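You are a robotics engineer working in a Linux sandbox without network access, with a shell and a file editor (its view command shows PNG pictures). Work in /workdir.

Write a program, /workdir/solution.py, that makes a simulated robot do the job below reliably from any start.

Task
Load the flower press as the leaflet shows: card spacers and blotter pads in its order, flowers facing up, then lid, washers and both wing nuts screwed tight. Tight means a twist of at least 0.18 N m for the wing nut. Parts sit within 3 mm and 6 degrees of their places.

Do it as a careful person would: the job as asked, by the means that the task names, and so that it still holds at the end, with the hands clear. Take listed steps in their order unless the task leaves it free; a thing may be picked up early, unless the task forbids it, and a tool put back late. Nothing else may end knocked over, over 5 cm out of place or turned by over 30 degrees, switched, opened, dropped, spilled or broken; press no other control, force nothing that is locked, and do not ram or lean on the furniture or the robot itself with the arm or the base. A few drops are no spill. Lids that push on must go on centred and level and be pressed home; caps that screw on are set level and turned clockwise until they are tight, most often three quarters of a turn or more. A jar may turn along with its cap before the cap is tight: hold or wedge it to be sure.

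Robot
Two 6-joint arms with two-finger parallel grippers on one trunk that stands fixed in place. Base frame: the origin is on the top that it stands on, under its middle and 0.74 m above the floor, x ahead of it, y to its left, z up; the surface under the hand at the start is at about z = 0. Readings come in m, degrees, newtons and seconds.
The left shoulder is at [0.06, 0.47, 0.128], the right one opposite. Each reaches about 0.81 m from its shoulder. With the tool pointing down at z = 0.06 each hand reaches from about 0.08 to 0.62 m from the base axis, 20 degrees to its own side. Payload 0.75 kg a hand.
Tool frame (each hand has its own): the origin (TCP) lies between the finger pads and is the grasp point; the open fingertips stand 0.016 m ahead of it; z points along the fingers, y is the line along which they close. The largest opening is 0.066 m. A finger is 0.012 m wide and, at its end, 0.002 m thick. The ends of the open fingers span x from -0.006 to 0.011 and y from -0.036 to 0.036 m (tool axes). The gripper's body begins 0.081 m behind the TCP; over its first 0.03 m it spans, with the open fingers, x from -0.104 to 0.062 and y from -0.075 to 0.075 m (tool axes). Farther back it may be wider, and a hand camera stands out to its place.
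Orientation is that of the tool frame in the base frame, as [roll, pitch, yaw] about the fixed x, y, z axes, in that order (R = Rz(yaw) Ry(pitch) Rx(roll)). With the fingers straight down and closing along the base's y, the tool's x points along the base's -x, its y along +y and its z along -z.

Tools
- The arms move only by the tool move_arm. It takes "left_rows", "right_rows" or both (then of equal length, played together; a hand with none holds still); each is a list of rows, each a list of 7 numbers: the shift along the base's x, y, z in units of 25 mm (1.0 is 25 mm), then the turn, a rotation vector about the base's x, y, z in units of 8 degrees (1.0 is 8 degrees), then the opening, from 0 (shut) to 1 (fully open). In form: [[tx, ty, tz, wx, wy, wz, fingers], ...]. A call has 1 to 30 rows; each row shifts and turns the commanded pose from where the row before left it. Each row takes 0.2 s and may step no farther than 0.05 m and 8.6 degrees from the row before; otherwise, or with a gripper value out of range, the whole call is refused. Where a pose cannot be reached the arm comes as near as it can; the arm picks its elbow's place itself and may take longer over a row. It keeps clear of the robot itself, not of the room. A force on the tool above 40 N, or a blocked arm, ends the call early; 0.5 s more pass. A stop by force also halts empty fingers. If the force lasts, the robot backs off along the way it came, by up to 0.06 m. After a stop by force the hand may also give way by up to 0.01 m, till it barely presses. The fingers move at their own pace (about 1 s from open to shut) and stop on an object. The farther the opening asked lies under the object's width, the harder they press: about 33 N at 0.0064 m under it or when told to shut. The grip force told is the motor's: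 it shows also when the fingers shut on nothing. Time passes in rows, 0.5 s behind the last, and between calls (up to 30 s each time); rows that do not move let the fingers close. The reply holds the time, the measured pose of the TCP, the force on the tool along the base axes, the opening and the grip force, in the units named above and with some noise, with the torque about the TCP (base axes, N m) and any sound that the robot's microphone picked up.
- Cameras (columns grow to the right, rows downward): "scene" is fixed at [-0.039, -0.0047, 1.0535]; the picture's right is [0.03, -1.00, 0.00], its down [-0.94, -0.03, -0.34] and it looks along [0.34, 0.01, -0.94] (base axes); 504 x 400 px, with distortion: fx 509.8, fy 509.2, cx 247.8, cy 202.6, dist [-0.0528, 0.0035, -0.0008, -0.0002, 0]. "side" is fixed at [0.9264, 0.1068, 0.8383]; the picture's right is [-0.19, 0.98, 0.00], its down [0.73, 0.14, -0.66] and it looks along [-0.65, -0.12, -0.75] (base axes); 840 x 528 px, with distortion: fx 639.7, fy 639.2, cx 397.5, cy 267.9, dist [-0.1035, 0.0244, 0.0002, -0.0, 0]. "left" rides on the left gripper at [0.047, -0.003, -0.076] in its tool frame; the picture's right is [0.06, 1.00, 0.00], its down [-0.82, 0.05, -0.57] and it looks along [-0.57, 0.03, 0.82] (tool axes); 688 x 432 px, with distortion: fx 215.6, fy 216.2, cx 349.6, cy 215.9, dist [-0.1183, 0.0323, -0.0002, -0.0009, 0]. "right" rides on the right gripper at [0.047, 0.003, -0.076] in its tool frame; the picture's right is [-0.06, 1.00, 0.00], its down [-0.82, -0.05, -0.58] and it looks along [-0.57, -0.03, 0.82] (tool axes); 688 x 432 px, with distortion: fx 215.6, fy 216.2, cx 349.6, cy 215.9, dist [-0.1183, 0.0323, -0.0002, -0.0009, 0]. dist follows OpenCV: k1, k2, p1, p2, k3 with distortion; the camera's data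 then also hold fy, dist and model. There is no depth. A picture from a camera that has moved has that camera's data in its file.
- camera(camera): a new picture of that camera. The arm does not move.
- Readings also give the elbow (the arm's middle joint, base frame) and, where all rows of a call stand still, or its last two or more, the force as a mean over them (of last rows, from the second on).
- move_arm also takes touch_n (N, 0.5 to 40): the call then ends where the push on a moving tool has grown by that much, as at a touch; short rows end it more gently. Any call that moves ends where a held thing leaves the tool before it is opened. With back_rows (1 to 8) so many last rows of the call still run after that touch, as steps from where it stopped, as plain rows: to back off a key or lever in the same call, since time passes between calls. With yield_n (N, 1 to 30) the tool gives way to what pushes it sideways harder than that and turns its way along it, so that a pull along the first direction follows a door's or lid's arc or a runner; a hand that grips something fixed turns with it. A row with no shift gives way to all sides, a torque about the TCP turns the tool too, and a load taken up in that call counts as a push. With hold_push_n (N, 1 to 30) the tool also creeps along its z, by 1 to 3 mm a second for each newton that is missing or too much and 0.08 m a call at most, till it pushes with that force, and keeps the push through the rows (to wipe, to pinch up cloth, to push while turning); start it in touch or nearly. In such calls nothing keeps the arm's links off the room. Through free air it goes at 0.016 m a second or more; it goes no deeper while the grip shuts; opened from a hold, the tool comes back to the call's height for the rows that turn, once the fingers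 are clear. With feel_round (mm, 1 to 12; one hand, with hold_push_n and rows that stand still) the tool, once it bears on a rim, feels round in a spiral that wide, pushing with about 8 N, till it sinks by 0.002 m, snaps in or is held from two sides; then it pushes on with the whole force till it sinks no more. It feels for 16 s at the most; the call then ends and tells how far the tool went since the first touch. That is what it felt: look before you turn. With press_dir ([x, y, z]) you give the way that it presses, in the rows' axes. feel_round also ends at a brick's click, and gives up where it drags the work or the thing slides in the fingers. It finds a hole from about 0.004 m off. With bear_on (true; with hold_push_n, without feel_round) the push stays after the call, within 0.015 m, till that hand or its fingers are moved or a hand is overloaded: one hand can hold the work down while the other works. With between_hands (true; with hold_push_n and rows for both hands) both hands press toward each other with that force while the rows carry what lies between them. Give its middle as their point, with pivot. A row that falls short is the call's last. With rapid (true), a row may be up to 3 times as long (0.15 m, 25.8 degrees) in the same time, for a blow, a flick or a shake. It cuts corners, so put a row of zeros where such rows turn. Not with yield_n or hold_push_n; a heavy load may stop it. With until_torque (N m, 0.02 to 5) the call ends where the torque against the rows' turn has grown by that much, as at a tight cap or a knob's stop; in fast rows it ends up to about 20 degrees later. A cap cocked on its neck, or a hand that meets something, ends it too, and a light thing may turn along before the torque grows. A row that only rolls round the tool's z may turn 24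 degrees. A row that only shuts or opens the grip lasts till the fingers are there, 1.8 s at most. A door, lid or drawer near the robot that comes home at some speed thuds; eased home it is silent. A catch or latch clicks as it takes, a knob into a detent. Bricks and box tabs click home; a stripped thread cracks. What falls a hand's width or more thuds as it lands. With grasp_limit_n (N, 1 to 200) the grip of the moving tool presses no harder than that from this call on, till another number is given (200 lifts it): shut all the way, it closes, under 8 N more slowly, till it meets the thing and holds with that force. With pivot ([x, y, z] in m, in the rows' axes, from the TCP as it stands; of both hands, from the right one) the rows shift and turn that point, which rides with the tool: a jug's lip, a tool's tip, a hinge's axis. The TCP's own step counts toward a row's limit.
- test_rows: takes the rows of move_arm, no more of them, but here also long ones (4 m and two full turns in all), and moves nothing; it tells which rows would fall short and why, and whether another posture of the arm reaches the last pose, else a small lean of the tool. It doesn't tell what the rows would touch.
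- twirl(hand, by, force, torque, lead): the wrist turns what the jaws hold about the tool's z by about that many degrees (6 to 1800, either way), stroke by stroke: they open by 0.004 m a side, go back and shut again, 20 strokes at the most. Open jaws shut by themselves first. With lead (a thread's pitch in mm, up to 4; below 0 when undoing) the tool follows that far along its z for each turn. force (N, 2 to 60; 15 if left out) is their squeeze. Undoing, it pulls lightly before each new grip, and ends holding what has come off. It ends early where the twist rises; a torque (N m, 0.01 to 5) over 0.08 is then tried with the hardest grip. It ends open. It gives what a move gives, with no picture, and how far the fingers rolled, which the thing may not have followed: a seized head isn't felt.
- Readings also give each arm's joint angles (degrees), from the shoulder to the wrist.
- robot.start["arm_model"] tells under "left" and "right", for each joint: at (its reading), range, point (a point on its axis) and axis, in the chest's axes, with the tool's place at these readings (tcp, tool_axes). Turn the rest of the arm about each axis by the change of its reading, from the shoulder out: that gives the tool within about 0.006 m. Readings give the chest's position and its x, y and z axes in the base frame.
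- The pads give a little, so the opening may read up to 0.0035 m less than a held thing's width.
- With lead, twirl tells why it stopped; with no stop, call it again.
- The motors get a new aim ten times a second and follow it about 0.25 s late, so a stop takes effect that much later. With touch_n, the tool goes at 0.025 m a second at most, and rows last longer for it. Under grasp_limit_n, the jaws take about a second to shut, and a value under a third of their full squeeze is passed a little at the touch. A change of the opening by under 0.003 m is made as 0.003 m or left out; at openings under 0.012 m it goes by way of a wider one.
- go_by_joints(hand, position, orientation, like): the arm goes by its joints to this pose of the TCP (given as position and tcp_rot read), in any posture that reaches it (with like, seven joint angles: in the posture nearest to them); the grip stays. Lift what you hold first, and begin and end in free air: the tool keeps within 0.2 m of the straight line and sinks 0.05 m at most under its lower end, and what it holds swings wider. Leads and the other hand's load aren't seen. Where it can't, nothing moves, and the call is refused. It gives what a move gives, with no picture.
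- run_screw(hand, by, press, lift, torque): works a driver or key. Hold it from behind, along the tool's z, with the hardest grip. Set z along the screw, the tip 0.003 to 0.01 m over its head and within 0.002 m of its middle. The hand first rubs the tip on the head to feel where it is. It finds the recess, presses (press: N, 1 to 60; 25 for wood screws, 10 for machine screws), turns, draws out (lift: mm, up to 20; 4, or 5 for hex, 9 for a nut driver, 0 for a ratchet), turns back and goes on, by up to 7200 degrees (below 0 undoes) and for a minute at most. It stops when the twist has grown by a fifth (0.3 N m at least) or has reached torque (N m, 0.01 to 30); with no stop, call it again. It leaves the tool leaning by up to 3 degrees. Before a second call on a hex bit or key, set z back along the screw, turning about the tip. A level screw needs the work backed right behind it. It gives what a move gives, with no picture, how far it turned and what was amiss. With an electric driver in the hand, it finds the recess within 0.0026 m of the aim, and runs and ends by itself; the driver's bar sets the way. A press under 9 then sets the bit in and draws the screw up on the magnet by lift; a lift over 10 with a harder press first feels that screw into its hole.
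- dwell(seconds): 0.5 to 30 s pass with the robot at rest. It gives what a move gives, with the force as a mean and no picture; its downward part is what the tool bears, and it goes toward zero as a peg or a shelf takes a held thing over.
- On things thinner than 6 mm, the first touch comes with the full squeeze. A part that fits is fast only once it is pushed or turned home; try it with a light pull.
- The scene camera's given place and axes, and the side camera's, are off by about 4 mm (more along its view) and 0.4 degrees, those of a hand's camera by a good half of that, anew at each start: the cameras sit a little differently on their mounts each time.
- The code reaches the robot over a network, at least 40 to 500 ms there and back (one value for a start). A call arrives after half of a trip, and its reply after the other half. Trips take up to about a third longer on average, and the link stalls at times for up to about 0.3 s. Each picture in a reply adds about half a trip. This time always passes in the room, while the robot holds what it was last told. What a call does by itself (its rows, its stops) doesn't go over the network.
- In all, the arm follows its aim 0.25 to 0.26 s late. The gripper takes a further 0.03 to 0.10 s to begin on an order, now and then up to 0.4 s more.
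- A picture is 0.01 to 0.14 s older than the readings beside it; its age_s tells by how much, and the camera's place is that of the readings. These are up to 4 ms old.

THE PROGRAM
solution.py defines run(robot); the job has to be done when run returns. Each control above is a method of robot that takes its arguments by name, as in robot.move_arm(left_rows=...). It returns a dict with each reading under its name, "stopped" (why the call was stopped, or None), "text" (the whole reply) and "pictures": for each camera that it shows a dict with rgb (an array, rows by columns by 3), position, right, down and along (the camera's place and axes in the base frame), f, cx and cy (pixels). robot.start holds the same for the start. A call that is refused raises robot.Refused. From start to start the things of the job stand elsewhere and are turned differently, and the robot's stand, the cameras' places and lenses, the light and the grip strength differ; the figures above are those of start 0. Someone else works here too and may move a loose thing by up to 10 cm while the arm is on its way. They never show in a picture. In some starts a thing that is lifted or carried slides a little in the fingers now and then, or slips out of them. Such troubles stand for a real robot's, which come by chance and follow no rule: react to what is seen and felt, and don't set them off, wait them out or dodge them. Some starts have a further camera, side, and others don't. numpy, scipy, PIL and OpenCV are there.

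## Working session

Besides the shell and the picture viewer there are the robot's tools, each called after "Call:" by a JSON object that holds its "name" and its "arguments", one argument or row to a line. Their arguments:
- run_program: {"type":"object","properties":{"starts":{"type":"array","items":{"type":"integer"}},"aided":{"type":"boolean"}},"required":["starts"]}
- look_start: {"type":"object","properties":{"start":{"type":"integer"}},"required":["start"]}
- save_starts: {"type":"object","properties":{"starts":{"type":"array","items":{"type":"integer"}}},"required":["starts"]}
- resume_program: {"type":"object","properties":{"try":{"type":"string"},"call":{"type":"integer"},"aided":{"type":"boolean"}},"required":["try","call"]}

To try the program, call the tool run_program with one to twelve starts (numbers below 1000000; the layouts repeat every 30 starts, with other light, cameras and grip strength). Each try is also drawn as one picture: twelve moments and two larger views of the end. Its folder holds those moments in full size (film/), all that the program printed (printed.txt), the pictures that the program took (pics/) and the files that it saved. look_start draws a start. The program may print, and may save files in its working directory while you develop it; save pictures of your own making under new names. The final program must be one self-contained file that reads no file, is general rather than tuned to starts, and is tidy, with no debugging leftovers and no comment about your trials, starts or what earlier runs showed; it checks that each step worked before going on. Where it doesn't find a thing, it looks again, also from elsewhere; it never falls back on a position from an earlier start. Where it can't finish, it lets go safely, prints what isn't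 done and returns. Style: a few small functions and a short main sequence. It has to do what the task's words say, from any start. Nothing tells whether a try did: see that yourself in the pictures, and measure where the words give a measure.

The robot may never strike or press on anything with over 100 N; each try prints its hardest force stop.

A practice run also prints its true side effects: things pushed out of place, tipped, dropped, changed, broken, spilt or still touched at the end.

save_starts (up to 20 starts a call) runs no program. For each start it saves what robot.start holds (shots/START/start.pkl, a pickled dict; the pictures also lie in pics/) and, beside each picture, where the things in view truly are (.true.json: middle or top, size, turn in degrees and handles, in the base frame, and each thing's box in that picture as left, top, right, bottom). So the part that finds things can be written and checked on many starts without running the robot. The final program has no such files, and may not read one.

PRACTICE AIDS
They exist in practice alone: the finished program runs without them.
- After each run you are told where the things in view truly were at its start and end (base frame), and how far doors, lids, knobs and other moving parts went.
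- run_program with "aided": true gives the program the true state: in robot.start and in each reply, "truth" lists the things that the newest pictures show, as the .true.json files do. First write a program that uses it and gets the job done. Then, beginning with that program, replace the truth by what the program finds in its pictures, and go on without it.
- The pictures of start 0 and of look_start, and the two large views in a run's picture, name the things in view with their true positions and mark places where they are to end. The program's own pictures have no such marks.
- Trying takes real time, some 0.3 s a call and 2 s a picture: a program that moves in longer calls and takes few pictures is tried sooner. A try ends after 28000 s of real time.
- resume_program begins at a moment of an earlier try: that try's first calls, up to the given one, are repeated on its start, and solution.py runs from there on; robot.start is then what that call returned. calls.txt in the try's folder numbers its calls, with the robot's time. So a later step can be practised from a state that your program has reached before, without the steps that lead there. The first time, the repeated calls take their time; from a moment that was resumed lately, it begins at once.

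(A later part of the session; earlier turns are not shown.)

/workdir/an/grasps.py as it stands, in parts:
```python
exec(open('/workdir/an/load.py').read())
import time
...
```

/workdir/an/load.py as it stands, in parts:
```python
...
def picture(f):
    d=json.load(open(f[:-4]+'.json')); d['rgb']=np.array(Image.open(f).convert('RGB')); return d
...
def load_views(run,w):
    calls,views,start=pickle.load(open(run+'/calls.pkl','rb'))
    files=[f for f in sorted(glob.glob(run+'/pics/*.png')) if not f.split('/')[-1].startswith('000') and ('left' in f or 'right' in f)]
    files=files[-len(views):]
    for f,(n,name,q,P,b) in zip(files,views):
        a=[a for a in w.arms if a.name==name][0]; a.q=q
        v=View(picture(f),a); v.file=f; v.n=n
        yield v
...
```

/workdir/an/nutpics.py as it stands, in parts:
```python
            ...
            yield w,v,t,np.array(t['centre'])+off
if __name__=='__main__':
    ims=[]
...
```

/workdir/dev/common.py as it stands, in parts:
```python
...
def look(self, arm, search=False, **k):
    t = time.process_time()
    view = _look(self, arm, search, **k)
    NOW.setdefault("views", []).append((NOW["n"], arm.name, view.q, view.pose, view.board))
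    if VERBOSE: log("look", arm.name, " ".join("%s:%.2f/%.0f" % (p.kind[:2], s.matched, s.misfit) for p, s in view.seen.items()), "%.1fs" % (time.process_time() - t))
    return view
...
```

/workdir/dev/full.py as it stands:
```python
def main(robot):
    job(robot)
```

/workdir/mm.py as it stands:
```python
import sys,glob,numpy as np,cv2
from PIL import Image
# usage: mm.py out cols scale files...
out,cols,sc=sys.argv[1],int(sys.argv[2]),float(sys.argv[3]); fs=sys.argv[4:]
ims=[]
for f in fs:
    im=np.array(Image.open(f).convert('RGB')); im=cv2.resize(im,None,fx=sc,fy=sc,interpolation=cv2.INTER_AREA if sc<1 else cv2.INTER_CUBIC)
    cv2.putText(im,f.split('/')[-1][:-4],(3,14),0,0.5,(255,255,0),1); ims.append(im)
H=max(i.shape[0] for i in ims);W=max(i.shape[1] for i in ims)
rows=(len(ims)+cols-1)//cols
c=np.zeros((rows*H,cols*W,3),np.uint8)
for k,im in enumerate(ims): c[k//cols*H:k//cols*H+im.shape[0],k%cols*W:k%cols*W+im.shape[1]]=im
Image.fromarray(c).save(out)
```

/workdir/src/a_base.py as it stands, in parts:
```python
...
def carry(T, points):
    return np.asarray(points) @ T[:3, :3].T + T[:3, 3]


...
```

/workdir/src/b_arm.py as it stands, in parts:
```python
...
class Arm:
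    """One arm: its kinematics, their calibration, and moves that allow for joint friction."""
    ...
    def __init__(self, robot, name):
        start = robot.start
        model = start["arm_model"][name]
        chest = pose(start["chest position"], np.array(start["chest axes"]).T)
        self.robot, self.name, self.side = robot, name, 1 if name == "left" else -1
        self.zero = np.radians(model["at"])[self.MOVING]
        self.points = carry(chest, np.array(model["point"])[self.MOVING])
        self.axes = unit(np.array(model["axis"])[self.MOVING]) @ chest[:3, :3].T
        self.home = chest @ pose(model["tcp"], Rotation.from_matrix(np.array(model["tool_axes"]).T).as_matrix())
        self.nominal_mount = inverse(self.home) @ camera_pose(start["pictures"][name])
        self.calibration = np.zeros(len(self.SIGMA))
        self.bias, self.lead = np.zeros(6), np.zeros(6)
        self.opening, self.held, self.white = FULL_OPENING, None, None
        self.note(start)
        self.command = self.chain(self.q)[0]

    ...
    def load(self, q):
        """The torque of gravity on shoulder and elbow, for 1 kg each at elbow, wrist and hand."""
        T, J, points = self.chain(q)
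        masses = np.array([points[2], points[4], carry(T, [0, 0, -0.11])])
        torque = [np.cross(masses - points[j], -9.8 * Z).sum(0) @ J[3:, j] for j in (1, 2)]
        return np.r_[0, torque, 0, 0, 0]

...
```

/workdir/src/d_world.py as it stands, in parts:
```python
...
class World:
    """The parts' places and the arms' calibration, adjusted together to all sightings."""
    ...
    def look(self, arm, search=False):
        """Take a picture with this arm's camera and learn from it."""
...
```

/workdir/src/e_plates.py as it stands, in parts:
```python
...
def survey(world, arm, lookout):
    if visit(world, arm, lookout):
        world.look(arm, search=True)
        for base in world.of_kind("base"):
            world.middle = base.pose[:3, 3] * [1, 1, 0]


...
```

Call:
{"name": "run_program", "arguments": {
  "starts": [3,4,5,6,8,9,14,17,21,27],
  "aided": true
}}

```text
start 3: the program ran to its end; ended at 1191 s after 670 calls; force stops 0; side effects: none; picture: runs/020_start3/film.png
truly, at the start (base frame, m): card spacer middle [0.342, 0.235, 0.022], turned -90.0 degrees; blotter pad middle [0.419, -0.345, 0.022], turned -90.0 degrees; card spacer middle [0.265, -0.345, 0.022], turned -90.0 degrees; blotter pad middle [0.265, 0.235, 0.022], turned -90.0 degrees; card spacer middle [0.496, 0.235, 0.022], turned -90.0 degrees; blotter pad middle [0.42, -0.055, 0.022], turned -90.0 degrees; card spacer middle [0.342, -0.345, 0.022], turned -90.0 degrees; blotter pad middle [0.419, 0.235, 0.022], turned -90.0 degrees; card spacer middle [0.496, -0.345, 0.022], turned -90.0 degrees; press lid middle [0.498, -0.055, 0.025], turned -90.0 degrees; nylon washer middle [0.41, 0.092, 0.022], turned -90.0 degrees; nylon washer middle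 [0.41, -0.202, 0.022], turned -90.0 degrees; wing nut middle [0.253, 0.055, 0.017], turned -61.0 degrees; wing nut middle [0.204, 0.055, 0.006], turned 87.0 degrees; press base middle [0.33, -0.055, 0.049], turned -90.0 degrees; flower press board middle [0.38, -0.055, 0.01], turned -90.0 degrees
truly, at the end (base frame, m): card spacer middle [0.329, -0.057, 0.044], turned -90.0 degrees; blotter pad middle [0.33, -0.057, 0.032], turned -90.0 degrees; card spacer middle [0.329, -0.056, 0.051], turned -90.0 degrees; blotter pad middle [0.33, -0.057, 0.04], turned -90.0 degrees; card spacer middle [0.331, -0.056, 0.059], turned -90.0 degrees; blotter pad middle [0.329, -0.055, 0.047], turned -90.0 degrees; card spacer middle [0.331, -0.057, 0.036], turned -90.0 degrees; blotter pad middle [0.329, -0.057, 0.055], turned -90.0 degrees; card spacer middle [0.331, -0.056, 0.028], turned -90.0 degrees; press lid middle [0.331, -0.055, 0.066], turned -90.0 degrees; nylon washer middle [0.331, -0.126, 0.073], turned -88.0 degrees; nylon washer middle [0.399, -0.205, 0.019], turned -92.0 degrees; wing nut middle [0.253, 0.055, 0.017], turned -61.0 degrees; wing nut middle [0.204, 0.055, 0.006], turned 87.0 degrees; press base middle [0.33, -0.056, 0.049], turned -90.0 degrees; flower press board middle [0.38, -0.055, 0.01], turned -90.0 degrees
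Not finished: the washer is not where it should be.

start 4: the program ran to its end; ended at 1010 s after 584 calls; force stops 0; side effects: none; picture: runs/020_start4/film.png
truly, at the start (base frame, m): card spacer middle [0.342, 0.235, 0.022], turned -90.0 degrees; blotter pad middle [0.419, -0.345, 0.022], turned -90.0 degrees; card spacer middle [0.265, -0.345, 0.022], turned -90.0 degrees; blotter pad middle [0.265, 0.235, 0.022], turned -90.0 degrees; card spacer middle [0.496, 0.235, 0.022], turned -90.0 degrees; blotter pad middle [0.42, -0.055, 0.022], turned -90.0 degrees; card spacer middle [0.342, -0.345, 0.022], turned -90.0 degrees; blotter pad middle [0.419, 0.235, 0.022], turned -90.0 degrees; card spacer middle [0.496, -0.345, 0.022], turned -90.0 degrees; press lid middle [0.498, -0.055, 0.025], turned -90.0 degrees; nylon washer middle [0.41, 0.092, 0.022], turned -90.0 degrees; nylon washer middle [0.41, -0.202, 0.022], turned -90.0 degrees; wing nut middle [0.333, -0.217, 0.017], turned -170.0 degrees; wing nut middle [0.201, -0.011, 0.006], turned 42.0 degrees; press base middle [0.33, -0.055, 0.049], turned -90.0 degrees; flower press board middle [0.38, -0.055, 0.01], turned -90.0 degrees
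truly, at the end (base frame, m): card spacer middle [0.33, -0.055, 0.059], turned -90.0 degrees; blotter pad middle [0.33, -0.054, 0.032], turned -90.0 degrees; card spacer middle [0.331, -0.055, 0.028], turned -89.0 degrees; blotter pad middle [0.331, -0.055, 0.04], turned -89.0 degrees; card spacer middle [0.33, -0.056, 0.044], turned -90.0 degrees; blotter pad middle [0.33, -0.055, 0.047], turned -90.0 degrees; card spacer middle [0.331, -0.054, 0.036], turned -89.0 degrees; blotter pad middle [0.33, -0.056, 0.055], turned -90.0 degrees; card spacer middle [0.331, -0.055, 0.051], turned -90.0 degrees; press lid middle [0.332, -0.055, 0.066], turned -90.0 degrees; nylon washer middle [0.331, -0.125, 0.073], turned -74.0 degrees; nylon washer middle [0.33, -0.184, 0.014], turned 62.0 degrees; wing nut middle [0.333, -0.217, 0.017], turned -170.0 degrees; wing nut middle [0.201, -0.011, 0.006], turned 42.0 degrees; press base middle [0.331, -0.055, 0.049], turned -90.0 degrees; flower press board middle [0.38, -0.055, 0.01], turned -90.0 degrees
Not finished: the right hand has lost its hold.

start 5: the program ran to its end; ended at 2109 s after 1140 calls; force stops 0; side effects: none; picture: runs/020_start5/film.png
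truly, at the start (base frame, m): card spacer middle [0.342, 0.235, 0.022], turned -90.0 degrees; blotter pad middle [0.419, -0.345, 0.022], turned -90.0 degrees; card spacer middle [0.265, -0.345, 0.022], turned -90.0 degrees; blotter pad middle [0.265, 0.235, 0.022], turned -90.0 degrees; card spacer middle [0.496, 0.235, 0.022], turned -90.0 degrees; blotter pad middle [0.42, -0.055, 0.022], turned -90.0 degrees; card spacer middle [0.342, -0.345, 0.022], turned -90.0 degrees; blotter pad middle [0.419, 0.235, 0.022], turned -90.0 degrees; card spacer middle [0.496, -0.345, 0.022], turned -90.0 degrees; press lid middle [0.498, -0.055, 0.025], turned -90.0 degrees; nylon washer middle [0.41, 0.092, 0.022], turned -90.0 degrees; nylon washer middle [0.41, -0.202, 0.022], turned -90.0 degrees; wing nut middle [0.259, -0.044, 0.017], turned 111.0 degrees; wing nut middle [0.213, -0.213, 0.008], turned 14.0 degrees; press base middle [0.33, -0.055, 0.049], turned -90.0 degrees; flower press board middle [0.38, -0.055, 0.01], turned -90.0 degrees
truly, at the end (base frame, m): card spacer middle [0.33, -0.056, 0.059], turned -90.0 degrees; blotter pad middle [0.33, -0.055, 0.032], turned -90.0 degrees; card spacer middle [0.331, -0.056, 0.051], turned -90.0 degrees; blotter pad middle [0.331, -0.054, 0.04], turned -90.0 degrees; card spacer middle [0.331, -0.056, 0.044], turned -90.0 degrees; blotter pad middle [0.331, -0.056, 0.047], turned -90.0 degrees; card spacer middle [0.329, -0.055, 0.036], turned -90.0 degrees; blotter pad middle [0.331, -0.056, 0.055], turned -90.0 degrees; card spacer middle [0.331, -0.055, 0.028], turned -90.0 degrees; press lid middle [0.329, -0.054, 0.066], turned -90.0 degrees; nylon washer middle [0.329, 0.015, 0.073], turned -83.0 degrees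; nylon washer middle [0.329, -0.125, 0.073], turned -97.0 degrees; wing nut middle [0.329, -0.024, 0.081], turned -179.0 degrees; wing nut middle [0.213, -0.213, 0.008], turned 14.0 degrees; press base middle [0.33, -0.055, 0.049], turned -90.0 degrees; flower press board middle [0.38, -0.055, 0.01], turned -90.0 degrees
Not finished: the wing nut does not come upright.

start 6: the program ran to its end; ended at 982 s after 522 calls; force stops 0; side effects: none; picture: runs/020_start6/film.png
truly, at the start (base frame, m): card spacer middle [0.342, 0.235, 0.022], turned -90.0 degrees; blotter pad middle [0.419, -0.345, 0.022], turned -90.0 degrees; card spacer middle [0.265, -0.345, 0.022], turned -90.0 degrees; blotter pad middle [0.265, 0.235, 0.022], turned -90.0 degrees; card spacer middle [0.496, 0.235, 0.022], turned -90.0 degrees; blotter pad middle [0.42, -0.055, 0.022], turned -90.0 degrees; card spacer middle [0.342, -0.345, 0.022], turned -90.0 degrees; blotter pad middle [0.419, 0.235, 0.022], turned -90.0 degrees; card spacer middle [0.496, -0.345, 0.022], turned -90.0 degrees; press lid middle [0.498, -0.055, 0.025], turned -90.0 degrees; nylon washer middle [0.41, 0.092, 0.022], turned -90.0 degrees; nylon washer middle [0.41, -0.202, 0.022], turned -90.0 degrees; wing nut middle [0.26, -0.161, 0.017], turned 80.0 degrees; wing nut middle [0.215, -0.061, 0.005], turned 90.0 degrees; press base middle [0.33, -0.055, 0.049], turned -90.0 degrees; flower press board middle [0.38, -0.055, 0.01], turned -90.0 degrees
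truly, at the end (base frame, m): card spacer middle [0.331, -0.056, 0.044], turned -90.0 degrees; blotter pad middle [0.329, -0.054, 0.032], turned -90.0 degrees; card spacer middle [0.265, -0.345, 0.022], turned -90.0 degrees; blotter pad middle [0.33, -0.055, 0.04], turned -90.0 degrees; card spacer middle [0.496, 0.235, 0.022], turned -90.0 degrees; blotter pad middle [0.331, -0.054, 0.048], turned -90.0 degrees; card spacer middle [0.33, -0.053, 0.028], turned -90.0 degrees; blotter pad middle [0.419, 0.235, 0.022], turned -90.0 degrees; card spacer middle [0.331, -0.054, 0.036], turned -90.0 degrees; press lid middle [0.498, -0.055, 0.025], turned -90.0 degrees; nylon washer middle [0.41, 0.092, 0.022], turned -90.0 degrees; nylon washer middle [0.41, -0.202, 0.022], turned -90.0 degrees; wing nut middle [0.26, -0.161, 0.017], turned 80.0 degrees; wing nut middle [0.215, -0.061, 0.005], turned 90.0 degrees; flower press board middle [0.38, -0.055, 0.01], turned -90.0 degrees; press base middle [0.33, -0.055, 0.049], turned -90.0 degrees
Not finished: the right arm has no room to move there.

start 8: the program ran to its end; ended at 936 s after 381 calls; force stops 0; side effects: none; picture: runs/020_start8/film.png
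truly, at the start (base frame, m): card spacer middle [0.342, 0.235, 0.022], turned -90.0 degrees; blotter pad middle [0.419, -0.345, 0.022], turned -90.0 degrees; card spacer middle [0.265, -0.345, 0.022], turned -90.0 degrees; blotter pad middle [0.265, 0.235, 0.022], turned -90.0 degrees; card spacer middle [0.496, 0.235, 0.022], turned -90.0 degrees; blotter pad middle [0.42, -0.055, 0.022], turned -90.0 degrees; card spacer middle [0.342, -0.345, 0.022], turned -90.0 degrees; blotter pad middle [0.419, 0.235, 0.022], turned -90.0 degrees; card spacer middle [0.496, -0.345, 0.022], turned -90.0 degrees; press lid middle [0.498, -0.055, 0.025], turned -90.0 degrees; nylon washer middle [0.41, 0.092, 0.022], turned -90.0 degrees; nylon washer middle [0.41, -0.202, 0.022], turned -90.0 degrees; wing nut middle [0.235, 0.01, 0.017], turned 112.0 degrees; wing nut middle [0.202, -0.327, 0.006], turned -63.0 degrees; press base middle [0.33, -0.055, 0.049], turned -90.0 degrees; flower press board middle [0.38, -0.055, 0.01], turned -90.0 degrees
truly, at the end (base frame, m): card spacer middle [0.331, -0.056, 0.028], turned -90.0 degrees; blotter pad middle [0.419, -0.345, 0.022], turned -90.0 degrees; card spacer middle [0.265, -0.345, 0.022], turned -90.0 degrees; blotter pad middle [0.265, 0.235, 0.022], turned -90.0 degrees; card spacer middle [0.496, 0.235, 0.022], turned -90.0 degrees; blotter pad middle [0.42, -0.055, 0.022], turned -90.0 degrees; card spacer middle [0.342, -0.345, 0.022], turned -90.0 degrees; blotter pad middle [0.419, 0.235, 0.022], turned -90.0 degrees; card spacer middle [0.496, -0.345, 0.022], turned -90.0 degrees; press lid middle [0.498, -0.055, 0.025], turned -90.0 degrees; nylon washer middle [0.41, 0.092, 0.022], turned -90.0 degrees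; nylon washer middle [0.41, -0.202, 0.022], turned -90.0 degrees; wing nut middle [0.235, 0.01, 0.017], turned 112.0 degrees; press base middle [0.33, -0.055, 0.049], turned -90.0 degrees; flower press board middle [0.38, -0.055, 0.01], turned -90.0 degrees; flower press leaflet middle [0.649, -0.069, 0.133], turned -89.0 degrees
Not finished: no pink blotter pad is to be seen.
<run_path>.Failed: the right hand cannot reach [ 0.27 -0.36  0.2 ]

start 9: the program ran to its end; ended at 2824 s after 1243 calls; force stops 0; side effects: none; picture: runs/020_start9/film.png
truly, at the start (base frame, m): card spacer middle [0.342, 0.235, 0.022], turned -90.0 degrees; blotter pad middle [0.419, -0.345, 0.022], turned -90.0 degrees; card spacer middle [0.265, -0.345, 0.022], turned -90.0 degrees; blotter pad middle [0.265, 0.235, 0.022], turned -90.0 degrees; card spacer middle [0.496, 0.235, 0.022], turned -90.0 degrees; blotter pad middle [0.42, -0.055, 0.022], turned -90.0 degrees; card spacer middle [0.342, -0.345, 0.022], turned -90.0 degrees; blotter pad middle [0.419, 0.235, 0.022], turned -90.0 degrees; card spacer middle [0.496, -0.345, 0.022], turned -90.0 degrees; press lid middle [0.498, -0.055, 0.025], turned -90.0 degrees; nylon washer middle [0.41, 0.092, 0.022], turned -90.0 degrees; nylon washer middle [0.41, -0.202, 0.022], turned -90.0 degrees; wing nut middle [0.208, -0.121, 0.007], turned 145.0 degrees; wing nut middle [0.261, -0.156, 0.017], turned 140.0 degrees; press base middle [0.33, -0.055, 0.049], turned -90.0 degrees; flower press board middle [0.38, -0.055, 0.01], turned -90.0 degrees
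truly, at the end (base frame, m): card spacer middle [0.331, -0.053, 0.059], turned -90.0 degrees; blotter pad middle [0.33, -0.053, 0.032], turned -90.0 degrees; card spacer middle [0.331, -0.053, 0.051], turned -90.0 degrees; blotter pad middle [0.331, -0.054, 0.04], turned -90.0 degrees; card spacer middle [0.331, -0.054, 0.044], turned -90.0 degrees; blotter pad middle [0.33, -0.053, 0.047], turned -90.0 degrees; card spacer middle [0.33, -0.053, 0.036], turned -90.0 degrees; blotter pad middle [0.332, -0.053, 0.055], turned -90.0 degrees; card spacer middle [0.331, -0.053, 0.028], turned -90.0 degrees; press lid middle [0.331, -0.053, 0.066], turned -90.0 degrees; nylon washer middle [0.332, 0.016, 0.073], turned -83.0 degrees; nylon washer middle [0.331, -0.124, 0.073], turned -94.0 degrees; wing nut middle [0.331, -0.024, 0.081], turned 0.0 degrees; wing nut middle [0.181, -0.269, 0.005], turned -1.0 degrees; press base middle [0.331, -0.054, 0.049], turned -90.0 degrees; flower press board middle [0.38, -0.055, 0.01], turned -90.0 degrees
Not finished: the wing nut does not come upright.

start 14: the program ran to its end; ended at 1349 s after 791 calls; force stops 0; side effects: none; picture: runs/020_start14/film.png
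truly, at the start (base frame, m): card spacer middle [0.292, 0.335, 0.022], turned -90.0 degrees; blotter pad middle [0.369, -0.245, 0.022], turned -90.0 degrees; card spacer middle [0.215, -0.245, 0.022], turned -90.0 degrees; blotter pad middle [0.215, 0.335, 0.022], turned -90.0 degrees; card spacer middle [0.446, 0.335, 0.022], turned -90.0 degrees; blotter pad middle [0.37, 0.045, 0.022], turned -90.0 degrees; card spacer middle [0.292, -0.245, 0.022], turned -90.0 degrees; blotter pad middle [0.369, 0.335, 0.022], turned -90.0 degrees; card spacer middle [0.446, -0.245, 0.022], turned -90.0 degrees; press lid middle [0.448, 0.045, 0.025], turned -90.0 degrees; nylon washer middle [0.36, 0.192, 0.022], turned -90.0 degrees; nylon washer middle [0.36, -0.102, 0.022], turned -90.0 degrees; wing nut middle [0.217, -0.033, 0.017], turned -66.0 degrees; wing nut middle [0.278, 0.164, 0.017], turned 77.0 degrees; press base middle [0.28, 0.045, 0.049], turned -90.0 degrees; flower press board middle [0.33, 0.045, 0.01], turned -90.0 degrees
truly, at the end (base frame, m): card spacer middle [0.278, 0.046, 0.044], turned -90.0 degrees; blotter pad middle [0.28, 0.047, 0.032], turned -90.0 degrees; card spacer middle [0.28, 0.047, 0.06], turned -90.0 degrees; blotter pad middle [0.28, 0.047, 0.04], turned -90.0 degrees; card spacer middle [0.279, 0.047, 0.052], turned -90.0 degrees; blotter pad middle [0.279, 0.046, 0.048], turned -90.0 degrees; card spacer middle [0.28, 0.047, 0.036], turned -90.0 degrees; blotter pad middle [0.279, 0.047, 0.056], turned -90.0 degrees; card spacer middle [0.279, 0.047, 0.028], turned -90.0 degrees; press lid middle [0.279, 0.046, 0.067], turned -90.0 degrees; nylon washer middle [0.28, 0.116, 0.074], turned -77.0 degrees; nylon washer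 middle [0.28, -0.024, 0.074], turned -98.0 degrees; wing nut middle [0.279, -0.024, 0.085], turned -161.0 degrees; wing nut middle [0.28, 0.116, 0.09], turned -7.0 degrees; press base middle [0.279, 0.046, 0.049], turned -90.0 degrees; flower press board middle [0.33, 0.045, 0.01], turned -90.0 degrees
The right wing nut is tight at about 0.71 N m.
Not finished: the left hand cannot reach [0.28 0.12 0.12].
<run_path>.Failed: the left hand cannot reach [0.28 0.12 0.12]

start 17: the program ran to its end; ended at 971 s after 597 calls; force stops 0; side effects: none; picture: runs/020_start17/film.png
truly, at the start (base frame, m): card spacer middle [0.292, 0.235, 0.022], turned -90.0 degrees; blotter pad middle [0.369, -0.345, 0.022], turned -90.0 degrees; card spacer middle [0.215, -0.345, 0.022], turned -90.0 degrees; blotter pad middle [0.215, 0.235, 0.022], turned -90.0 degrees; card spacer middle [0.446, 0.235, 0.022], turned -90.0 degrees; blotter pad middle [0.37, -0.055, 0.022], turned -90.0 degrees; card spacer middle [0.292, -0.345, 0.022], turned -90.0 degrees; blotter pad middle [0.369, 0.235, 0.022], turned -90.0 degrees; card spacer middle [0.446, -0.345, 0.022], turned -90.0 degrees; press lid middle [0.448, -0.055, 0.025], turned -90.0 degrees; nylon washer middle [0.36, 0.092, 0.022], turned -90.0 degrees; nylon washer middle [0.36, -0.202, 0.022], turned -90.0 degrees; wing nut middle [0.147, 0.051, 0.006], turned -172.0 degrees; wing nut middle [0.133, -0.228, 0.006], turned -138.0 degrees; press base middle [0.28, -0.055, 0.049], turned -90.0 degrees; flower press board middle [0.33, -0.055, 0.01], turned -90.0 degrees
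truly, at the end (base frame, m): card spacer middle [0.28, -0.056, 0.044], turned -90.0 degrees; blotter pad middle [0.28, -0.055, 0.032], turned -91.0 degrees; card spacer middle [0.281, -0.055, 0.051], turned -90.0 degrees; blotter pad middle [0.281, -0.055, 0.04], turned -90.0 degrees; card spacer middle [0.28, -0.056, 0.059], turned -90.0 degrees; blotter pad middle [0.281, -0.056, 0.047], turned -90.0 degrees; card spacer middle [0.28, -0.054, 0.036], turned -91.0 degrees; blotter pad middle [0.28, -0.055, 0.055], turned -90.0 degrees; card spacer middle [0.28, -0.055, 0.028], turned -90.0 degrees; press lid middle [0.279, -0.054, 0.066], turned -90.0 degrees; nylon washer middle [0.28, 0.015, 0.073], turned -92.0 degrees; nylon washer middle [0.279, -0.124, 0.073], turned -80.0 degrees; wing nut middle [0.281, 0.015, 0.09], turned -124.0 degrees; wing nut middle [0.133, -0.228, 0.006], turned -138.0 degrees; press base middle [0.28, -0.055, 0.049], turned -90.0 degrees; flower press board middle [0.33, -0.055, 0.01], turned -90.0 degrees
Not finished: the left hand cannot reach [0.28 0.01 0.12].
<run_path>.Failed: the left hand cannot reach [0.28 0.01 0.12]

start 21: the program ran to its end; ended at 544 s after 264 calls; force stops 0; side effects: none; picture: runs/020_start21/film.png
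truly, at the start (base frame, m): card spacer middle [0.342, 0.285, 0.022], turned -90.0 degrees; blotter pad middle [0.419, -0.295, 0.022], turned -90.0 degrees; card spacer middle [0.265, -0.295, 0.022], turned -90.0 degrees; blotter pad middle [0.265, 0.285, 0.022], turned -90.0 degrees; card spacer middle [0.496, 0.285, 0.022], turned -90.0 degrees; blotter pad middle [0.42, -0.005, 0.022], turned -90.0 degrees; card spacer middle [0.342, -0.295, 0.022], turned -90.0 degrees; blotter pad middle [0.419, 0.285, 0.022], turned -90.0 degrees; card spacer middle [0.496, -0.295, 0.022], turned -90.0 degrees; press lid middle [0.498, -0.005, 0.025], turned -90.0 degrees; nylon washer middle [0.41, 0.142, 0.022], turned -90.0 degrees; nylon washer middle [0.41, -0.152, 0.022], turned -90.0 degrees; wing nut middle [0.218, 0.053, 0.009], turned 153.0 degrees; wing nut middle [0.29, 0.165, 0.017], turned 76.0 degrees; press base middle [0.33, -0.005, 0.049], turned -90.0 degrees; flower press board middle [0.38, -0.005, 0.01], turned -90.0 degrees
truly, at the end (base frame, m): card spacer middle [0.255, 0.359, 0.02], turned -72.0 degrees; blotter pad middle [0.329, -0.005, 0.032], turned -90.0 degrees; card spacer middle [0.265, -0.295, 0.022], turned -90.0 degrees; blotter pad middle [0.33, -0.005, 0.04], turned -90.0 degrees; card spacer middle [0.496, 0.285, 0.022], turned -90.0 degrees; blotter pad middle [0.42, -0.005, 0.022], turned -90.0 degrees; card spacer middle [0.33, -0.003, 0.036], turned -90.0 degrees; blotter pad middle [0.419, 0.285, 0.022], turned -90.0 degrees; card spacer middle [0.331, -0.003, 0.028], turned -90.0 degrees; press lid middle [0.498, -0.005, 0.025], turned -90.0 degrees; nylon washer middle [0.41, 0.142, 0.022], turned -90.0 degrees; nylon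 washer middle [0.41, -0.152, 0.022], turned -90.0 degrees; wing nut middle [0.217, 0.053, 0.009], turned 152.0 degrees; wing nut middle [0.29, 0.165, 0.017], turned 76.0 degrees; press base middle [0.33, -0.005, 0.049], turned -90.0 degrees; flower press board middle [0.38, -0.005, 0.01], turned -90.0 degrees
Not finished: there is no room to grasp the card spacer.
<run_path>.Failed: the left hand cannot reach [0.27 0.36 0.2 ]

start 27: the program ran to its end; ended at 1595 s after 787 calls; force stops 0; side effects: none; picture: runs/020_start27/film.png
truly, at the start (base frame, m): card spacer middle [0.292, 0.285, 0.022], turned -90.0 degrees; blotter pad middle [0.369, -0.295, 0.022], turned -90.0 degrees; card spacer middle [0.215, -0.295, 0.022], turned -90.0 degrees; blotter pad middle [0.215, 0.285, 0.022], turned -90.0 degrees; card spacer middle [0.446, 0.285, 0.022], turned -90.0 degrees; blotter pad middle [0.37, -0.005, 0.022], turned -90.0 degrees; card spacer middle [0.292, -0.295, 0.022], turned -90.0 degrees; blotter pad middle [0.369, 0.285, 0.022], turned -90.0 degrees; card spacer middle [0.446, -0.295, 0.022], turned -90.0 degrees; press lid middle [0.448, -0.005, 0.025], turned -90.0 degrees; nylon washer middle [0.36, 0.142, 0.022], turned -90.0 degrees; nylon washer middle [0.36, -0.152, 0.022], turned -90.0 degrees; wing nut middle [0.15, 0.293, 0.006], turned 130.0 degrees; wing nut middle [0.152, -0.26, 0.006], turned 108.0 degrees; press base middle [0.28, -0.005, 0.049], turned -90.0 degrees; flower press board middle [0.33, -0.005, 0.01], turned -90.0 degrees
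truly, at the end (base frame, m): card spacer middle [0.28, -0.002, 0.06], turned -90.0 degrees; blotter pad middle [0.281, -0.003, 0.032], turned -90.0 degrees; card spacer middle [0.28, -0.003, 0.028], turned -90.0 degrees; blotter pad middle [0.28, -0.004, 0.04], turned -90.0 degrees; card spacer middle [0.28, -0.002, 0.044], turned -90.0 degrees; blotter pad middle [0.281, -0.003, 0.048], turned -90.0 degrees; card spacer middle [0.281, -0.003, 0.036], turned -90.0 degrees; blotter pad middle [0.281, -0.003, 0.056], turned -90.0 degrees; card spacer middle [0.279, -0.003, 0.052], turned -90.0 degrees; press lid middle [0.279, -0.002, 0.067], turned -90.0 degrees; nylon washer middle [0.28, 0.067, 0.074], turned -96.0 degrees; nylon washer middle [0.28, -0.072, 0.074], turned -91.0 degrees; wing nut middle [0.28, 0.067, 0.09], turned 171.0 degrees; wing nut middle [0.28, -0.073, 0.085], turned -2.0 degrees; press base middle [0.28, -0.003, 0.049], turned -90.0 degrees; flower press board middle [0.33, -0.003, 0.01], turned -90.0 degrees
The right wing nut is tight at about 0.85 N m.
Not finished: the left hand cannot reach [0.29 0.07 0.12].
<run_path>.Failed: the left hand cannot reach [0.29 0.07 0.12]
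```

```bash
cd /workdir
for r in runs/020_*; do echo == $r; grep "SETBACK\|STOP\|SOUND" $r/log.txt | grep -v "torque grew" | cut -c1-130 | head -24; done
```

```text
== runs/020_start14
[367 532] SETBACK stack_washer (1,) the left hand has lost its hold
[388 565] SETBACK stack_washer (1,) the left hand has lost its hold
[412 603] SETBACK stack_washer (1,) the left hand has lost its hold
[580 982] STOP move_arm stopped in row 4 (right hand): the held thing left the tool; the commanded pose is now the measured one
[580 982] SETBACK fasten_nut (-1,) stopped in row 4 (right hand): the held thing left the tool
[606 1024] STOP move_arm stopped in row 4 (right hand): the held thing left the tool; the commanded pose is now the measured one
[606 1024] SETBACK fasten_nut (-1,) stopped in row 4 (right hand): the held thing left the tool
[755 1313] SETBACK fasten_nut (1,) the left arm has no room to move there
[761 1320] SETBACK fasten_nut (1,) the left hand cannot reach [0.28 0.12 0.12]
[767 1325] SETBACK fasten_nut (1,) the left hand cannot reach [0.28 0.12 0.12]
[773 1331] SETBACK fasten_nut (1,) the left hand cannot reach [0.28 0.12 0.12]
[779 1337] SETBACK fasten_nut (1,) the left hand cannot reach [0.28 0.12 0.12]
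[785 1342] SETBACK fasten_nut (1,) the left hand cannot reach [0.28 0.12 0.12]
== runs/020_start17
[359 530] SETBACK stack_washer (-1,) the right hand has lost its hold
[463 724] SOUND thud
[466 728] SETBACK fasten_nut (1,) the wing nut is not where it was
[567 942] SETBACK fasten_nut (1,) the left arm has no room to move there
[573 948] SETBACK fasten_nut (1,) the left hand cannot reach [0.28 0.01 0.12]
[579 954] SETBACK fasten_nut (1,) the left hand cannot reach [0.28 0.01 0.12]
[585 959] SETBACK fasten_nut (1,) the left hand cannot reach [0.28 0.01 0.12]
[591 965] SETBACK fasten_nut (1,) the left hand cannot reach [0.28 0.01 0.12]
== runs/020_start21
[226 370] SETBACK stack_plate ('card',) the card spacer does not go over the studs
[234 388] SETBACK stack_plate ('card',) there is no room to grasp the card spacer
[240 425] SETBACK stack_plate ('card',) there is no room to grasp the card spacer
[246 433] SETBACK stack_plate ('card',) there is no room to grasp the card spacer
[252 470] SETBACK stack_plate ('card',) there is no room to grasp the card spacer
[258 507] SETBACK stack_plate ('card',) there is no room to grasp the card spacer
== runs/020_start27
[284 517] STOP move_arm stopped in row 7 (left hand): the held thing left the tool; the commanded pose is now the measured one
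[284 517] SETBACK stack_plate ('card',) stopped in row 7 (left hand): the held thing left the tool
[419 779] STOP move_arm stopped in row 5 (right hand): the held thing left the tool; the commanded pose is now the measured one
[419 779] SETBACK fasten_nut (-1,) stopped in row 5 (right hand): the held thing left the tool
[542 1118] STOP move_arm stopped in row 4 (right hand): the held thing left the tool; the commanded pose is now the measured one
[542 1118] SETBACK fasten_nut (-1,) stopped in row 4 (right hand): the held thing left the tool
[562 1153] STOP move_arm stopped in row 5 (right hand): the held thing left the tool; the commanded pose is now the measured one
[562 1153] SETBACK fasten_nut (-1,) stopped in row 5 (right hand): the held thing left the tool
[581 1185] STOP move_arm stopped in row 4 (right hand): the held thing left the tool; the commanded pose is now the measured one
[581 1185] SETBACK fasten_nut (-1,) stopped in row 4 (right hand): the held thing left the tool
[627 1272] SETBACK fasten_nut (-1,) the wing nut does not get tight
[751 1549] SETBACK fasten_nut (1,) the left arm has no room to move there
[757 1556] SETBACK fasten_nut (1,) the left hand cannot reach [0.29 0.07 0.12]
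[763 1564] SETBACK fasten_nut (1,) the left hand cannot reach [0.29 0.07 0.12]
[769 1572] SETBACK fasten_nut (1,) the left hand cannot reach [0.29 0.07 0.12]
[775 1579] SETBACK fasten_nut (1,) the left hand cannot reach [0.29 0.07 0.12]
[781 1587] SETBACK fasten_nut (1,) the left hand cannot reach [0.29 0.07 0.12]
== runs/020_start3
[76 127] SETBACK stack_plate ('pink',) the pink blotter pad is not where it should be
[83 136] SETBACK stack_plate ('pink',) there is no room to grasp the pink blotter pad
[127 255] SETBACK stack_plate ('pink',) no pink blotter pad is to be seen
[228 426] SETBACK stack_plate ('blue',) the left hand has lost its hold
[299 512] SETBACK stack_plate ('blue',) the blue blotter pad does not go over the studs
[411 685] SETBACK stack_plate ('card',) the card spacer is not where it should be
[542 902] SETBACK stack_washer (-1,) the right hand has lost its hold
[553 922] SETBACK stack_washer (-1,) the washer is not where it should be
[576 973] SETBACK stack_washer (-1,) the left hand cannot reach [ 0.33 -0.14  0.11]
[609 1047] SETBACK stack_washer (1,) there is no room to grasp the washer
[621 1102] SETBACK stack_washer (1,) the washer is not where it should be
[631 1121] SETBACK stack_washer (1,) the washer is not where it should be
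[638 1129] SETBACK stack_washer (1,) there is no room to grasp the washer
[651 1158] SETBACK stack_washer (1,) the washer is not where it should be
[661 1175] SETBACK stack_washer (1,) the washer is not where it should be
== runs/020_start4
[316 489] STOP move_arm stopped in row 5 (right hand): the held thing left the tool; the commanded pose is now the measured one
[316 489] SETBACK stack_plate ('lid',) stopped in row 5 (right hand): the held thing left the tool
[375 578] SETBACK stack_washer (-1,) the washer is not where it should be
[399 627] SETBACK stack_washer (-1,) the left hand cannot reach [ 0.34 -0.12  0.1 ]
[469 770] SETBACK stack_washer (1,) the right hand has lost its hold
[493 818] SETBACK stack_washer (1,) the right hand has lost its hold
[510 863] SETBACK stack_washer (1,) the fingers have missed the washer
[529 899] SETBACK stack_washer (1,) the right hand has lost its hold
[550 940] SETBACK stack_washer (1,) the right hand has lost its hold
[574 986] SETBACK stack_washer (1,) the right hand has lost its hold
== runs/020_start5
[409 651] STOP move_arm stopped in row 5 (right hand): the held thing left the tool; the commanded pose is now the measured one
[409 651] SETBACK fasten_nut (1,) stopped in row 5 (right hand): the held thing left the tool
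[547 955] SETBACK fasten_nut (1,) the wing nut does not come upright
[695 1254] SETBACK fasten_nut (1,) the wing nut does not come upright
[838 1531] SETBACK fasten_nut (1,) the wing nut does not come upright
[983 1808] SETBACK fasten_nut (1,) the wing nut does not come upright
[1131 2094] SETBACK fasten_nut (1,) the wing nut does not come upright
== runs/020_start6
[107 154] SETBACK stack_plate ('pink',) the pink blotter pad is not where it should be
[292 443] SETBACK stack_plate ('yellow',) the yellow blotter pad is not where it should be
[375 596] SETBACK stack_plate ('yellow',) the yellow blotter pad is not where it should be
[461 819] SETBACK stack_plate ('yellow',) no yellow blotter pad is to be seen
[516 975] SETBACK stack_plate ('yellow',) the right arm has no room to move there
== runs/020_start8
[74 146] SETBACK find_press () no press base is to be seen
[146 278] SETBACK stack_plate ('pink',) there is no room to grasp the pink blotter pad
[192 407] SETBACK stack_plate ('pink',) no pink blotter pad is to be seen
[237 511] SETBACK stack_plate ('pink',) no pink blotter pad is to be seen
[282 629] SETBACK stack_plate ('pink',) no pink blotter pad is to be seen
[327 759] SETBACK stack_plate ('pink',) no pink blotter pad is to be seen
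[372 908] SETBACK stack_plate ('pink',) no pink blotter pad is to be seen
== runs/020_start9
[330 627] SETBACK stack_washer (-1,) the right hand has lost its hold
[420 843] SOUND thud
[526 1093] SETBACK fasten_nut (1,) the wing nut does not come upright
[669 1432] SETBACK fasten_nut (1,) the wing nut does not come upright
[811 1768] SETBACK fasten_nut (1,) the wing nut does not come upright
[952 2108] SETBACK fasten_nut (1,) the wing nut does not come upright
[1095 2447] SETBACK fasten_nut (1,) the wing nut does not come upright
[1234 2804] SETBACK fasten_nut (1,) the wing nut does not come upright
```

```bash
cd /workdir; ls -l --time-style=full-iso runs/020_*/log.txt runs/020_start3/solution.py src/z_main.py | awk '{print $7,$9}'; ls runs/020_start8/pics | head -20 | tr '\n' ' '; cd runs; python3 ../mm.py /workdir/m.png 3 0.6 $(ls 020_start8/pics/*left.png | sed -n '2p;3p;6p') $(ls 020_start3/pics/*left.png | sed -n '2p;3p;6p') $(ls 020_start6/pics/*left.png | sed -n '2p;3p;6p')
```

```text
09:05:05.877448193 runs/020_start14/log.txt
08:47:37.631064866 runs/020_start17/log.txt
08:33:17.550124841 runs/020_start21/log.txt
09:08:35.947785181 runs/020_start27/log.txt
08:56:22.922926007 runs/020_start3/log.txt
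08:15:18.045285827 runs/020_start3/solution.py
08:51:14.292789769 runs/020_start4/log.txt
09:22:21.122617428 runs/020_start5/log.txt
08:47:08.277123448 runs/020_start6/log.txt
08:43:20.163545721 runs/020_start8/log.txt
09:42:03.006834952 runs/020_start9/log.txt
08:12:53.132445709 src/z_main.py
000_left.json 000_left.png 000_right.json 000_right.png 000_scene.json 000_scene.png 000_side.json 000_side.png 007_left.json 007_left.png 011_left.json 011_left.png 014_left.json 014_left.png 019_left.json 019_left.png 023_left.json 023_left.png 027_left.json 027_left.png 
```

View /workdir/m.png

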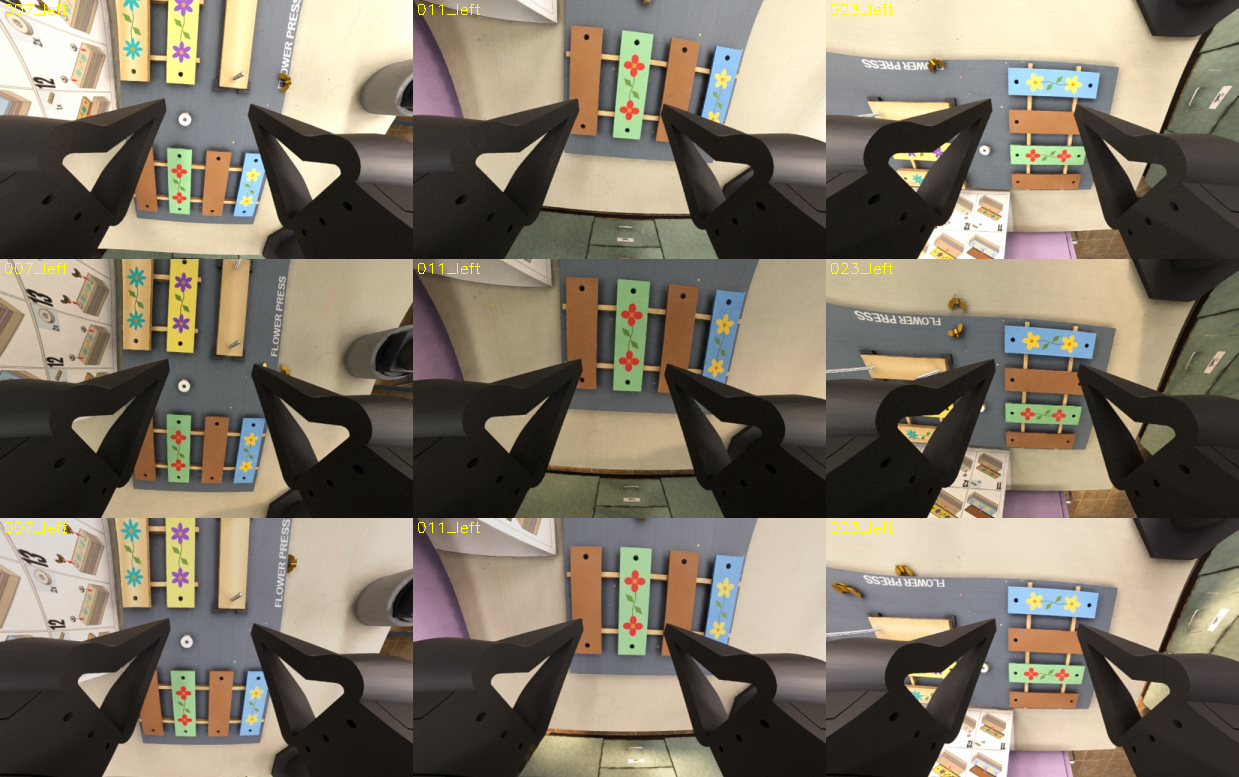

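```bash
cd /workdir; cat > an/survey.py <<'E'
exec(open('/workdir/an/load.py').read())
class R:
    def __init__(s,run):
        s.calls,s.views,s.start=pickle.load(open(run+'/calls.pkl','rb'))
        s.start['pictures']={n:picture(f'{run}/pics/000_{n}.png') for n in ('left','right')}
        s.files=[f for f in sorted(glob.glob(run+'/pics/*.png'),key=lambda f:int(f.split('/')[-1].split('_')[0])) if not f.split('/')[-1].startswith('000')]
    def camera(s,camera): return {'pictures':{camera:picture(s.file)}}
def replay(run,count=12,verbose=False):
    r=R(run); w=World(r); Arm.rest=lambda s:None; views=[]
    for f,(n,name,q,P,b) in list(zip(r.files,r.views))[:count]:
        a=w.arms[name=='right']; a.q=q; r.file=f
        v=w.look(a,search=True); v.file=f; views.append(v)
        if verbose: print(f[-13:],v.board,' '.join('%s:%.2f/%.0f'%(p.kind[:2],s.matched,s.misfit) for p,s in v.seen.items()))
    return r,w,views
def report(r,w):
    ts=[t for t in r.start['truth'] if 'board' not in t['name']]; out=[]
    for p in w.present:
        c=carry(p.pose,[0,0,-p.thickness/2]); t=min(ts,key=lambda t:np.linalg.norm(np.array(t['centre'][:2])-c[:2]))
        out.append('%s%.0f'%(p.kind[:2],1e3*np.linalg.norm((c-t['centre'])[:2])))
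    return '%d '%len(out)+' '.join(sorted(out))
if __name__=='__main__':
    for run in sys.argv[2:]:
        r,w,views=replay(run,verbose=sys.argv[1]=='v'); print(run,report(r,w))
E
python3 an/survey.py v runs/020_start8 runs/020_start3 runs/020_start6
```

```text
/007_left.png [-0.02  0.03  4.91] bl:1.00/0 gr:1.00/1 wa:0.89/5 ca:0.98/0 ca:0.95/1
/011_left.png [-0.02  0.03  4.87] gr:1.00/0 ca:1.00/0 bl:0.90/0 ca:1.00/0
/014_left.png [-0.03  0.03  4.73] bl:1.00/1 ca:0.96/1
/019_left.png [-0.03  0.03  4.92] bl:1.00/1 wa:1.00/1 ca:1.00/3 gr:1.00/0 ca:0.91/2
/023_left.png [-0.03  0.03  4.97] bl:1.00/2 gr:1.00/3 wa:1.00/1 ca:0.86/44 ca:0.95/3
/027_left.png [-0.03  0.03  4.88] wa:1.00/1 wa:1.00/1 ca:0.89/7 ca:0.81/1
032_right.png [-0.01  0.04  4.26] pi:1.00/0 li:1.00/0 wa:1.00/2 ca:0.95/1 ca:0.86/0
036_right.png [-0.    0.04  4.34] pi:1.00/0 wa:1.00/4 ca:1.00/1 ca:1.00/1
039_right.png [-0.01  0.04  4.38] wa:1.00/1 ca:1.00/1 ca:0.98/1 pi:0.83/1 ca:1.00/4
044_right.png [-0.01  0.04  4.26] pi:1.00/1 li:0.98/1 wa:1.00/3 wa:1.00/0 ca:1.00/16
/048_left.png [-0.02  0.02  4.98] wa:1.00/1 ca:1.00/1 gr:1.00/1
/052_left.png [-0.02  0.02  4.92] 
runs/020_start8 14 bl143 ca115 ca291 ca371 ca524 ca70 gr100 li459 pi447 wa144 wa2364 wa371 wa385 wa45
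/007_left.png [-0.04  0.    4.55] bl:1.00/2 ye:1.00/0 gr:1.00/0 li:0.83/2 wa:1.00/2 ca:0.98/0
/011_left.png [-0.03  0.    4.51] bl:1.00/1 gr:1.00/0 ca:1.00/1 ca:1.00/1
/014_left.png [-0.03  0.    4.41] bl:1.00/0 ca:0.90/7 ca:0.97/1 gr:0.75/0
/019_left.png [-0.03 -0.    4.58] bl:0.98/1 ye:0.87/2 gr:1.00/0 wa:1.00/2 ca:0.96/1 ca:0.73/0
/023_left.png [-0.04  0.    4.66] bl:1.00/2 gr:1.00/1 ca:0.89/30 ca:0.96/2
/027_left.png [-0.04  0.    4.65] ba:0.93/0 wa:1.00/1 wa:1.00/1 ca:0.93/2 ca:0.83/1
032_right.png [-0.06  0.03  4.45] pi:1.00/0 ye:1.00/1 li:0.98/164 ba:0.89/1 wa:1.00/1 ca:1.00/1 ca:0.93/1
036_right.png [-0.05  0.03  4.55] pi:1.00/1 wa:1.00/5 ca:0.90/0 ca:1.00/0
040_right.png [-0.06  0.03  4.45] ca:0.89/27 ca:0.98/1 ca:0.97/1 pi:1.00/1
045_right.png [-0.06  0.03  4.36] ye:0.96/2 li:0.85/204 wa:1.00/1 ca:0.96/0 ca:0.95/0 wa:0.92/0 pi:1.00/0
049_right.png [-0.06  0.04  4.44] pi:1.00/4 wa:1.00/1 ca:0.96/0 ba:0.78/1 ca:0.83/15 ca:1.00/2
053_right.png [-0.06  0.04  4.51] ba:0.93/1 wa:1.00/1 wa:1.00/5 ca:0.98/1 ye:1.00/1
runs/020_start3 13 ba3 bl3 ca3 ca3 ca3 ca3 ca3 gr3 li9 pi3 wa13 wa3 ye3
/007_left.png [-0.01  0.06  4.73] bl:1.00/0 gr:1.00/1 wa:1.00/1 ca:1.00/0 ca:0.98/2
/011_left.png [-0.01  0.06  4.77] bl:0.91/0 gr:1.00/0 ca:0.95/0 ca:1.00/1
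/014_left.png [-0.01  0.07  4.59] bl:1.00/2 ca:0.91/20 ca:0.89/1
/019_left.png [-0.01  0.07  4.76] bl:0.93/0 wa:1.00/1 ca:0.96/1 gr:0.99/0
/023_left.png [-0.01  0.06  4.9 ] bl:1.00/1 gr:1.00/4 ca:0.96/4 ca:0.75/13
/027_left.png [-0.01  0.06  4.81] wa:1.00/2 wa:1.00/2 ca:0.93/6 ca:0.78/0
032_right.png [0.02 0.03 4.78] pi:0.98/3 li:0.94/1 wa:1.00/0 ca:0.82/2
036_right.png [0.03 0.03 4.8 ] pi:1.00/1 wa:1.00/3 ca:1.00/0 ca:1.00/2
039_right.png [0.02 0.03 4.83] wa:1.00/3 ca:0.97/1 ca:0.98/0 pi:0.83/1 ca:0.92/3
044_right.png [0.02 0.03 4.86] pi:0.95/2 wa:1.00/3 ca:0.96/3 ca:0.97/1 wa:1.00/0 li:0.75/2 ca:0.71/6
048_right.png [0.02 0.03 4.88] wa:1.00/3 ca:0.96/2 pi:0.83/1
052_right.png [0.01 0.04 4.89] ba:0.85/0 wa:1.00/1 li:0.88/2
runs/020_start6 12 ba4 bl3 ca3 ca3 ca4 ca4 ca5 gr3 li4 pi4 wa4 wa4
```

```bash
cd /workdir; cat > an/s8.py <<'E'
__name__='x'; exec(open('/workdir/an/survey.py').read())
for n in range(1,13):
    r,w,views=replay(sys.argv[1],n); print(n,report(r,w), np.degrees(w.arms[0].calibration[:6]).round(1), np.degrees(w.arms[1].calibration[:6]).round(1))
E
python3 an/s8.py runs/020_start8; cd runs;  python3 ../mm.py /workdir/m.png 3 0.6 $(ls 020_start8/pics/*left.png | sed -n '4p;5p;7p') $(ls 020_start8/pics/*right.png | sed -n '2p;3p;5p')
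```

```text
1 5 bl13 ca11 ca7 gr9 wa5 [-0.  -0.   0.5 -1.9  1.5 -0.1] [0. 0. 0. 0. 0. 0.]
2 5 bl3 ca4 ca6 gr5 wa5 [-0.   0.3 -0.2 -2.3  1.   3. ] [0. 0. 0. 0. 0. 0.]
3 5 bl2 ca3 ca4 gr3 wa4 [-0.   0.3 -0.1 -2.2  1.   3. ] [0. 0. 0. 0. 0. 0.]
4 5 bl4 ca5 ca7 gr6 wa5 [-0.   0.5  0.1 -2.2  0.8  3. ] [0. 0. 0. 0. 0. 0.]
5 5 bl4 ca5 ca7 gr6 wa5 [-0.   0.5  0.  -2.3  0.9  3. ] [0. 0. 0. 0. 0. 0.]
6 6 bl4 ca5 ca7 gr6 wa6 wa7 [-0.   0.8  0.  -2.3  0.9  3.1] [0. 0. 0. 0. 0. 0.]
7 10 bl4 ca2 ca2 ca4 ca4 gr4 li6 pi1 wa2 wa5 [ 0.6  0.8  0.1 -2.3  0.8  3.1] [-0.7 -0.1  0.3  0.7  1.4  0.5]
8 10 bl5 ca5 ca5 ca7 ca7 gr5 li5 pi7 wa6 wa77 [ 1.   0.9  0.  -2.4  0.9  3.1] [-0.8 -0.5  0.6  0.2  1.   2.3]
9 11 bl30 ca36 ca37 ca38 ca55 ca57 gr48 li36 pi37 wa5849 wa78 [ 6.2 -4.4  0.2 -1.2  1.9  1.6] [ 1.9 -1.3  2.4  0.5 -0.4  2. ]
10 13 bl136 ca108 ca201 ca263 ca382 ca58 gr108 li283 pi323 wa143 wa2012 wa309 wa374 [25.2  0.2 -0.8 -1.9  2.   2.7] [307.9   0.2  -3.1   0.7   4.3   1.7]
11 14 bl143 ca115 ca291 ca371 ca524 ca70 gr100 li459 pi447 wa144 wa2364 wa371 wa385 wa45 [26.7  0.8 -0.7 -2.1  1.8  2.8] [283.1  -0.1  -1.5   0.5   3.    1.9]
12 14 bl143 ca115 ca291 ca371 ca524 ca70 gr100 li459 pi447 wa144 wa2364 wa371 wa385 wa45 [26.7  0.8 -0.7 -2.1  1.8  2.8] [283.1  -0.1  -1.5   0.5   3.    1.9]
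```

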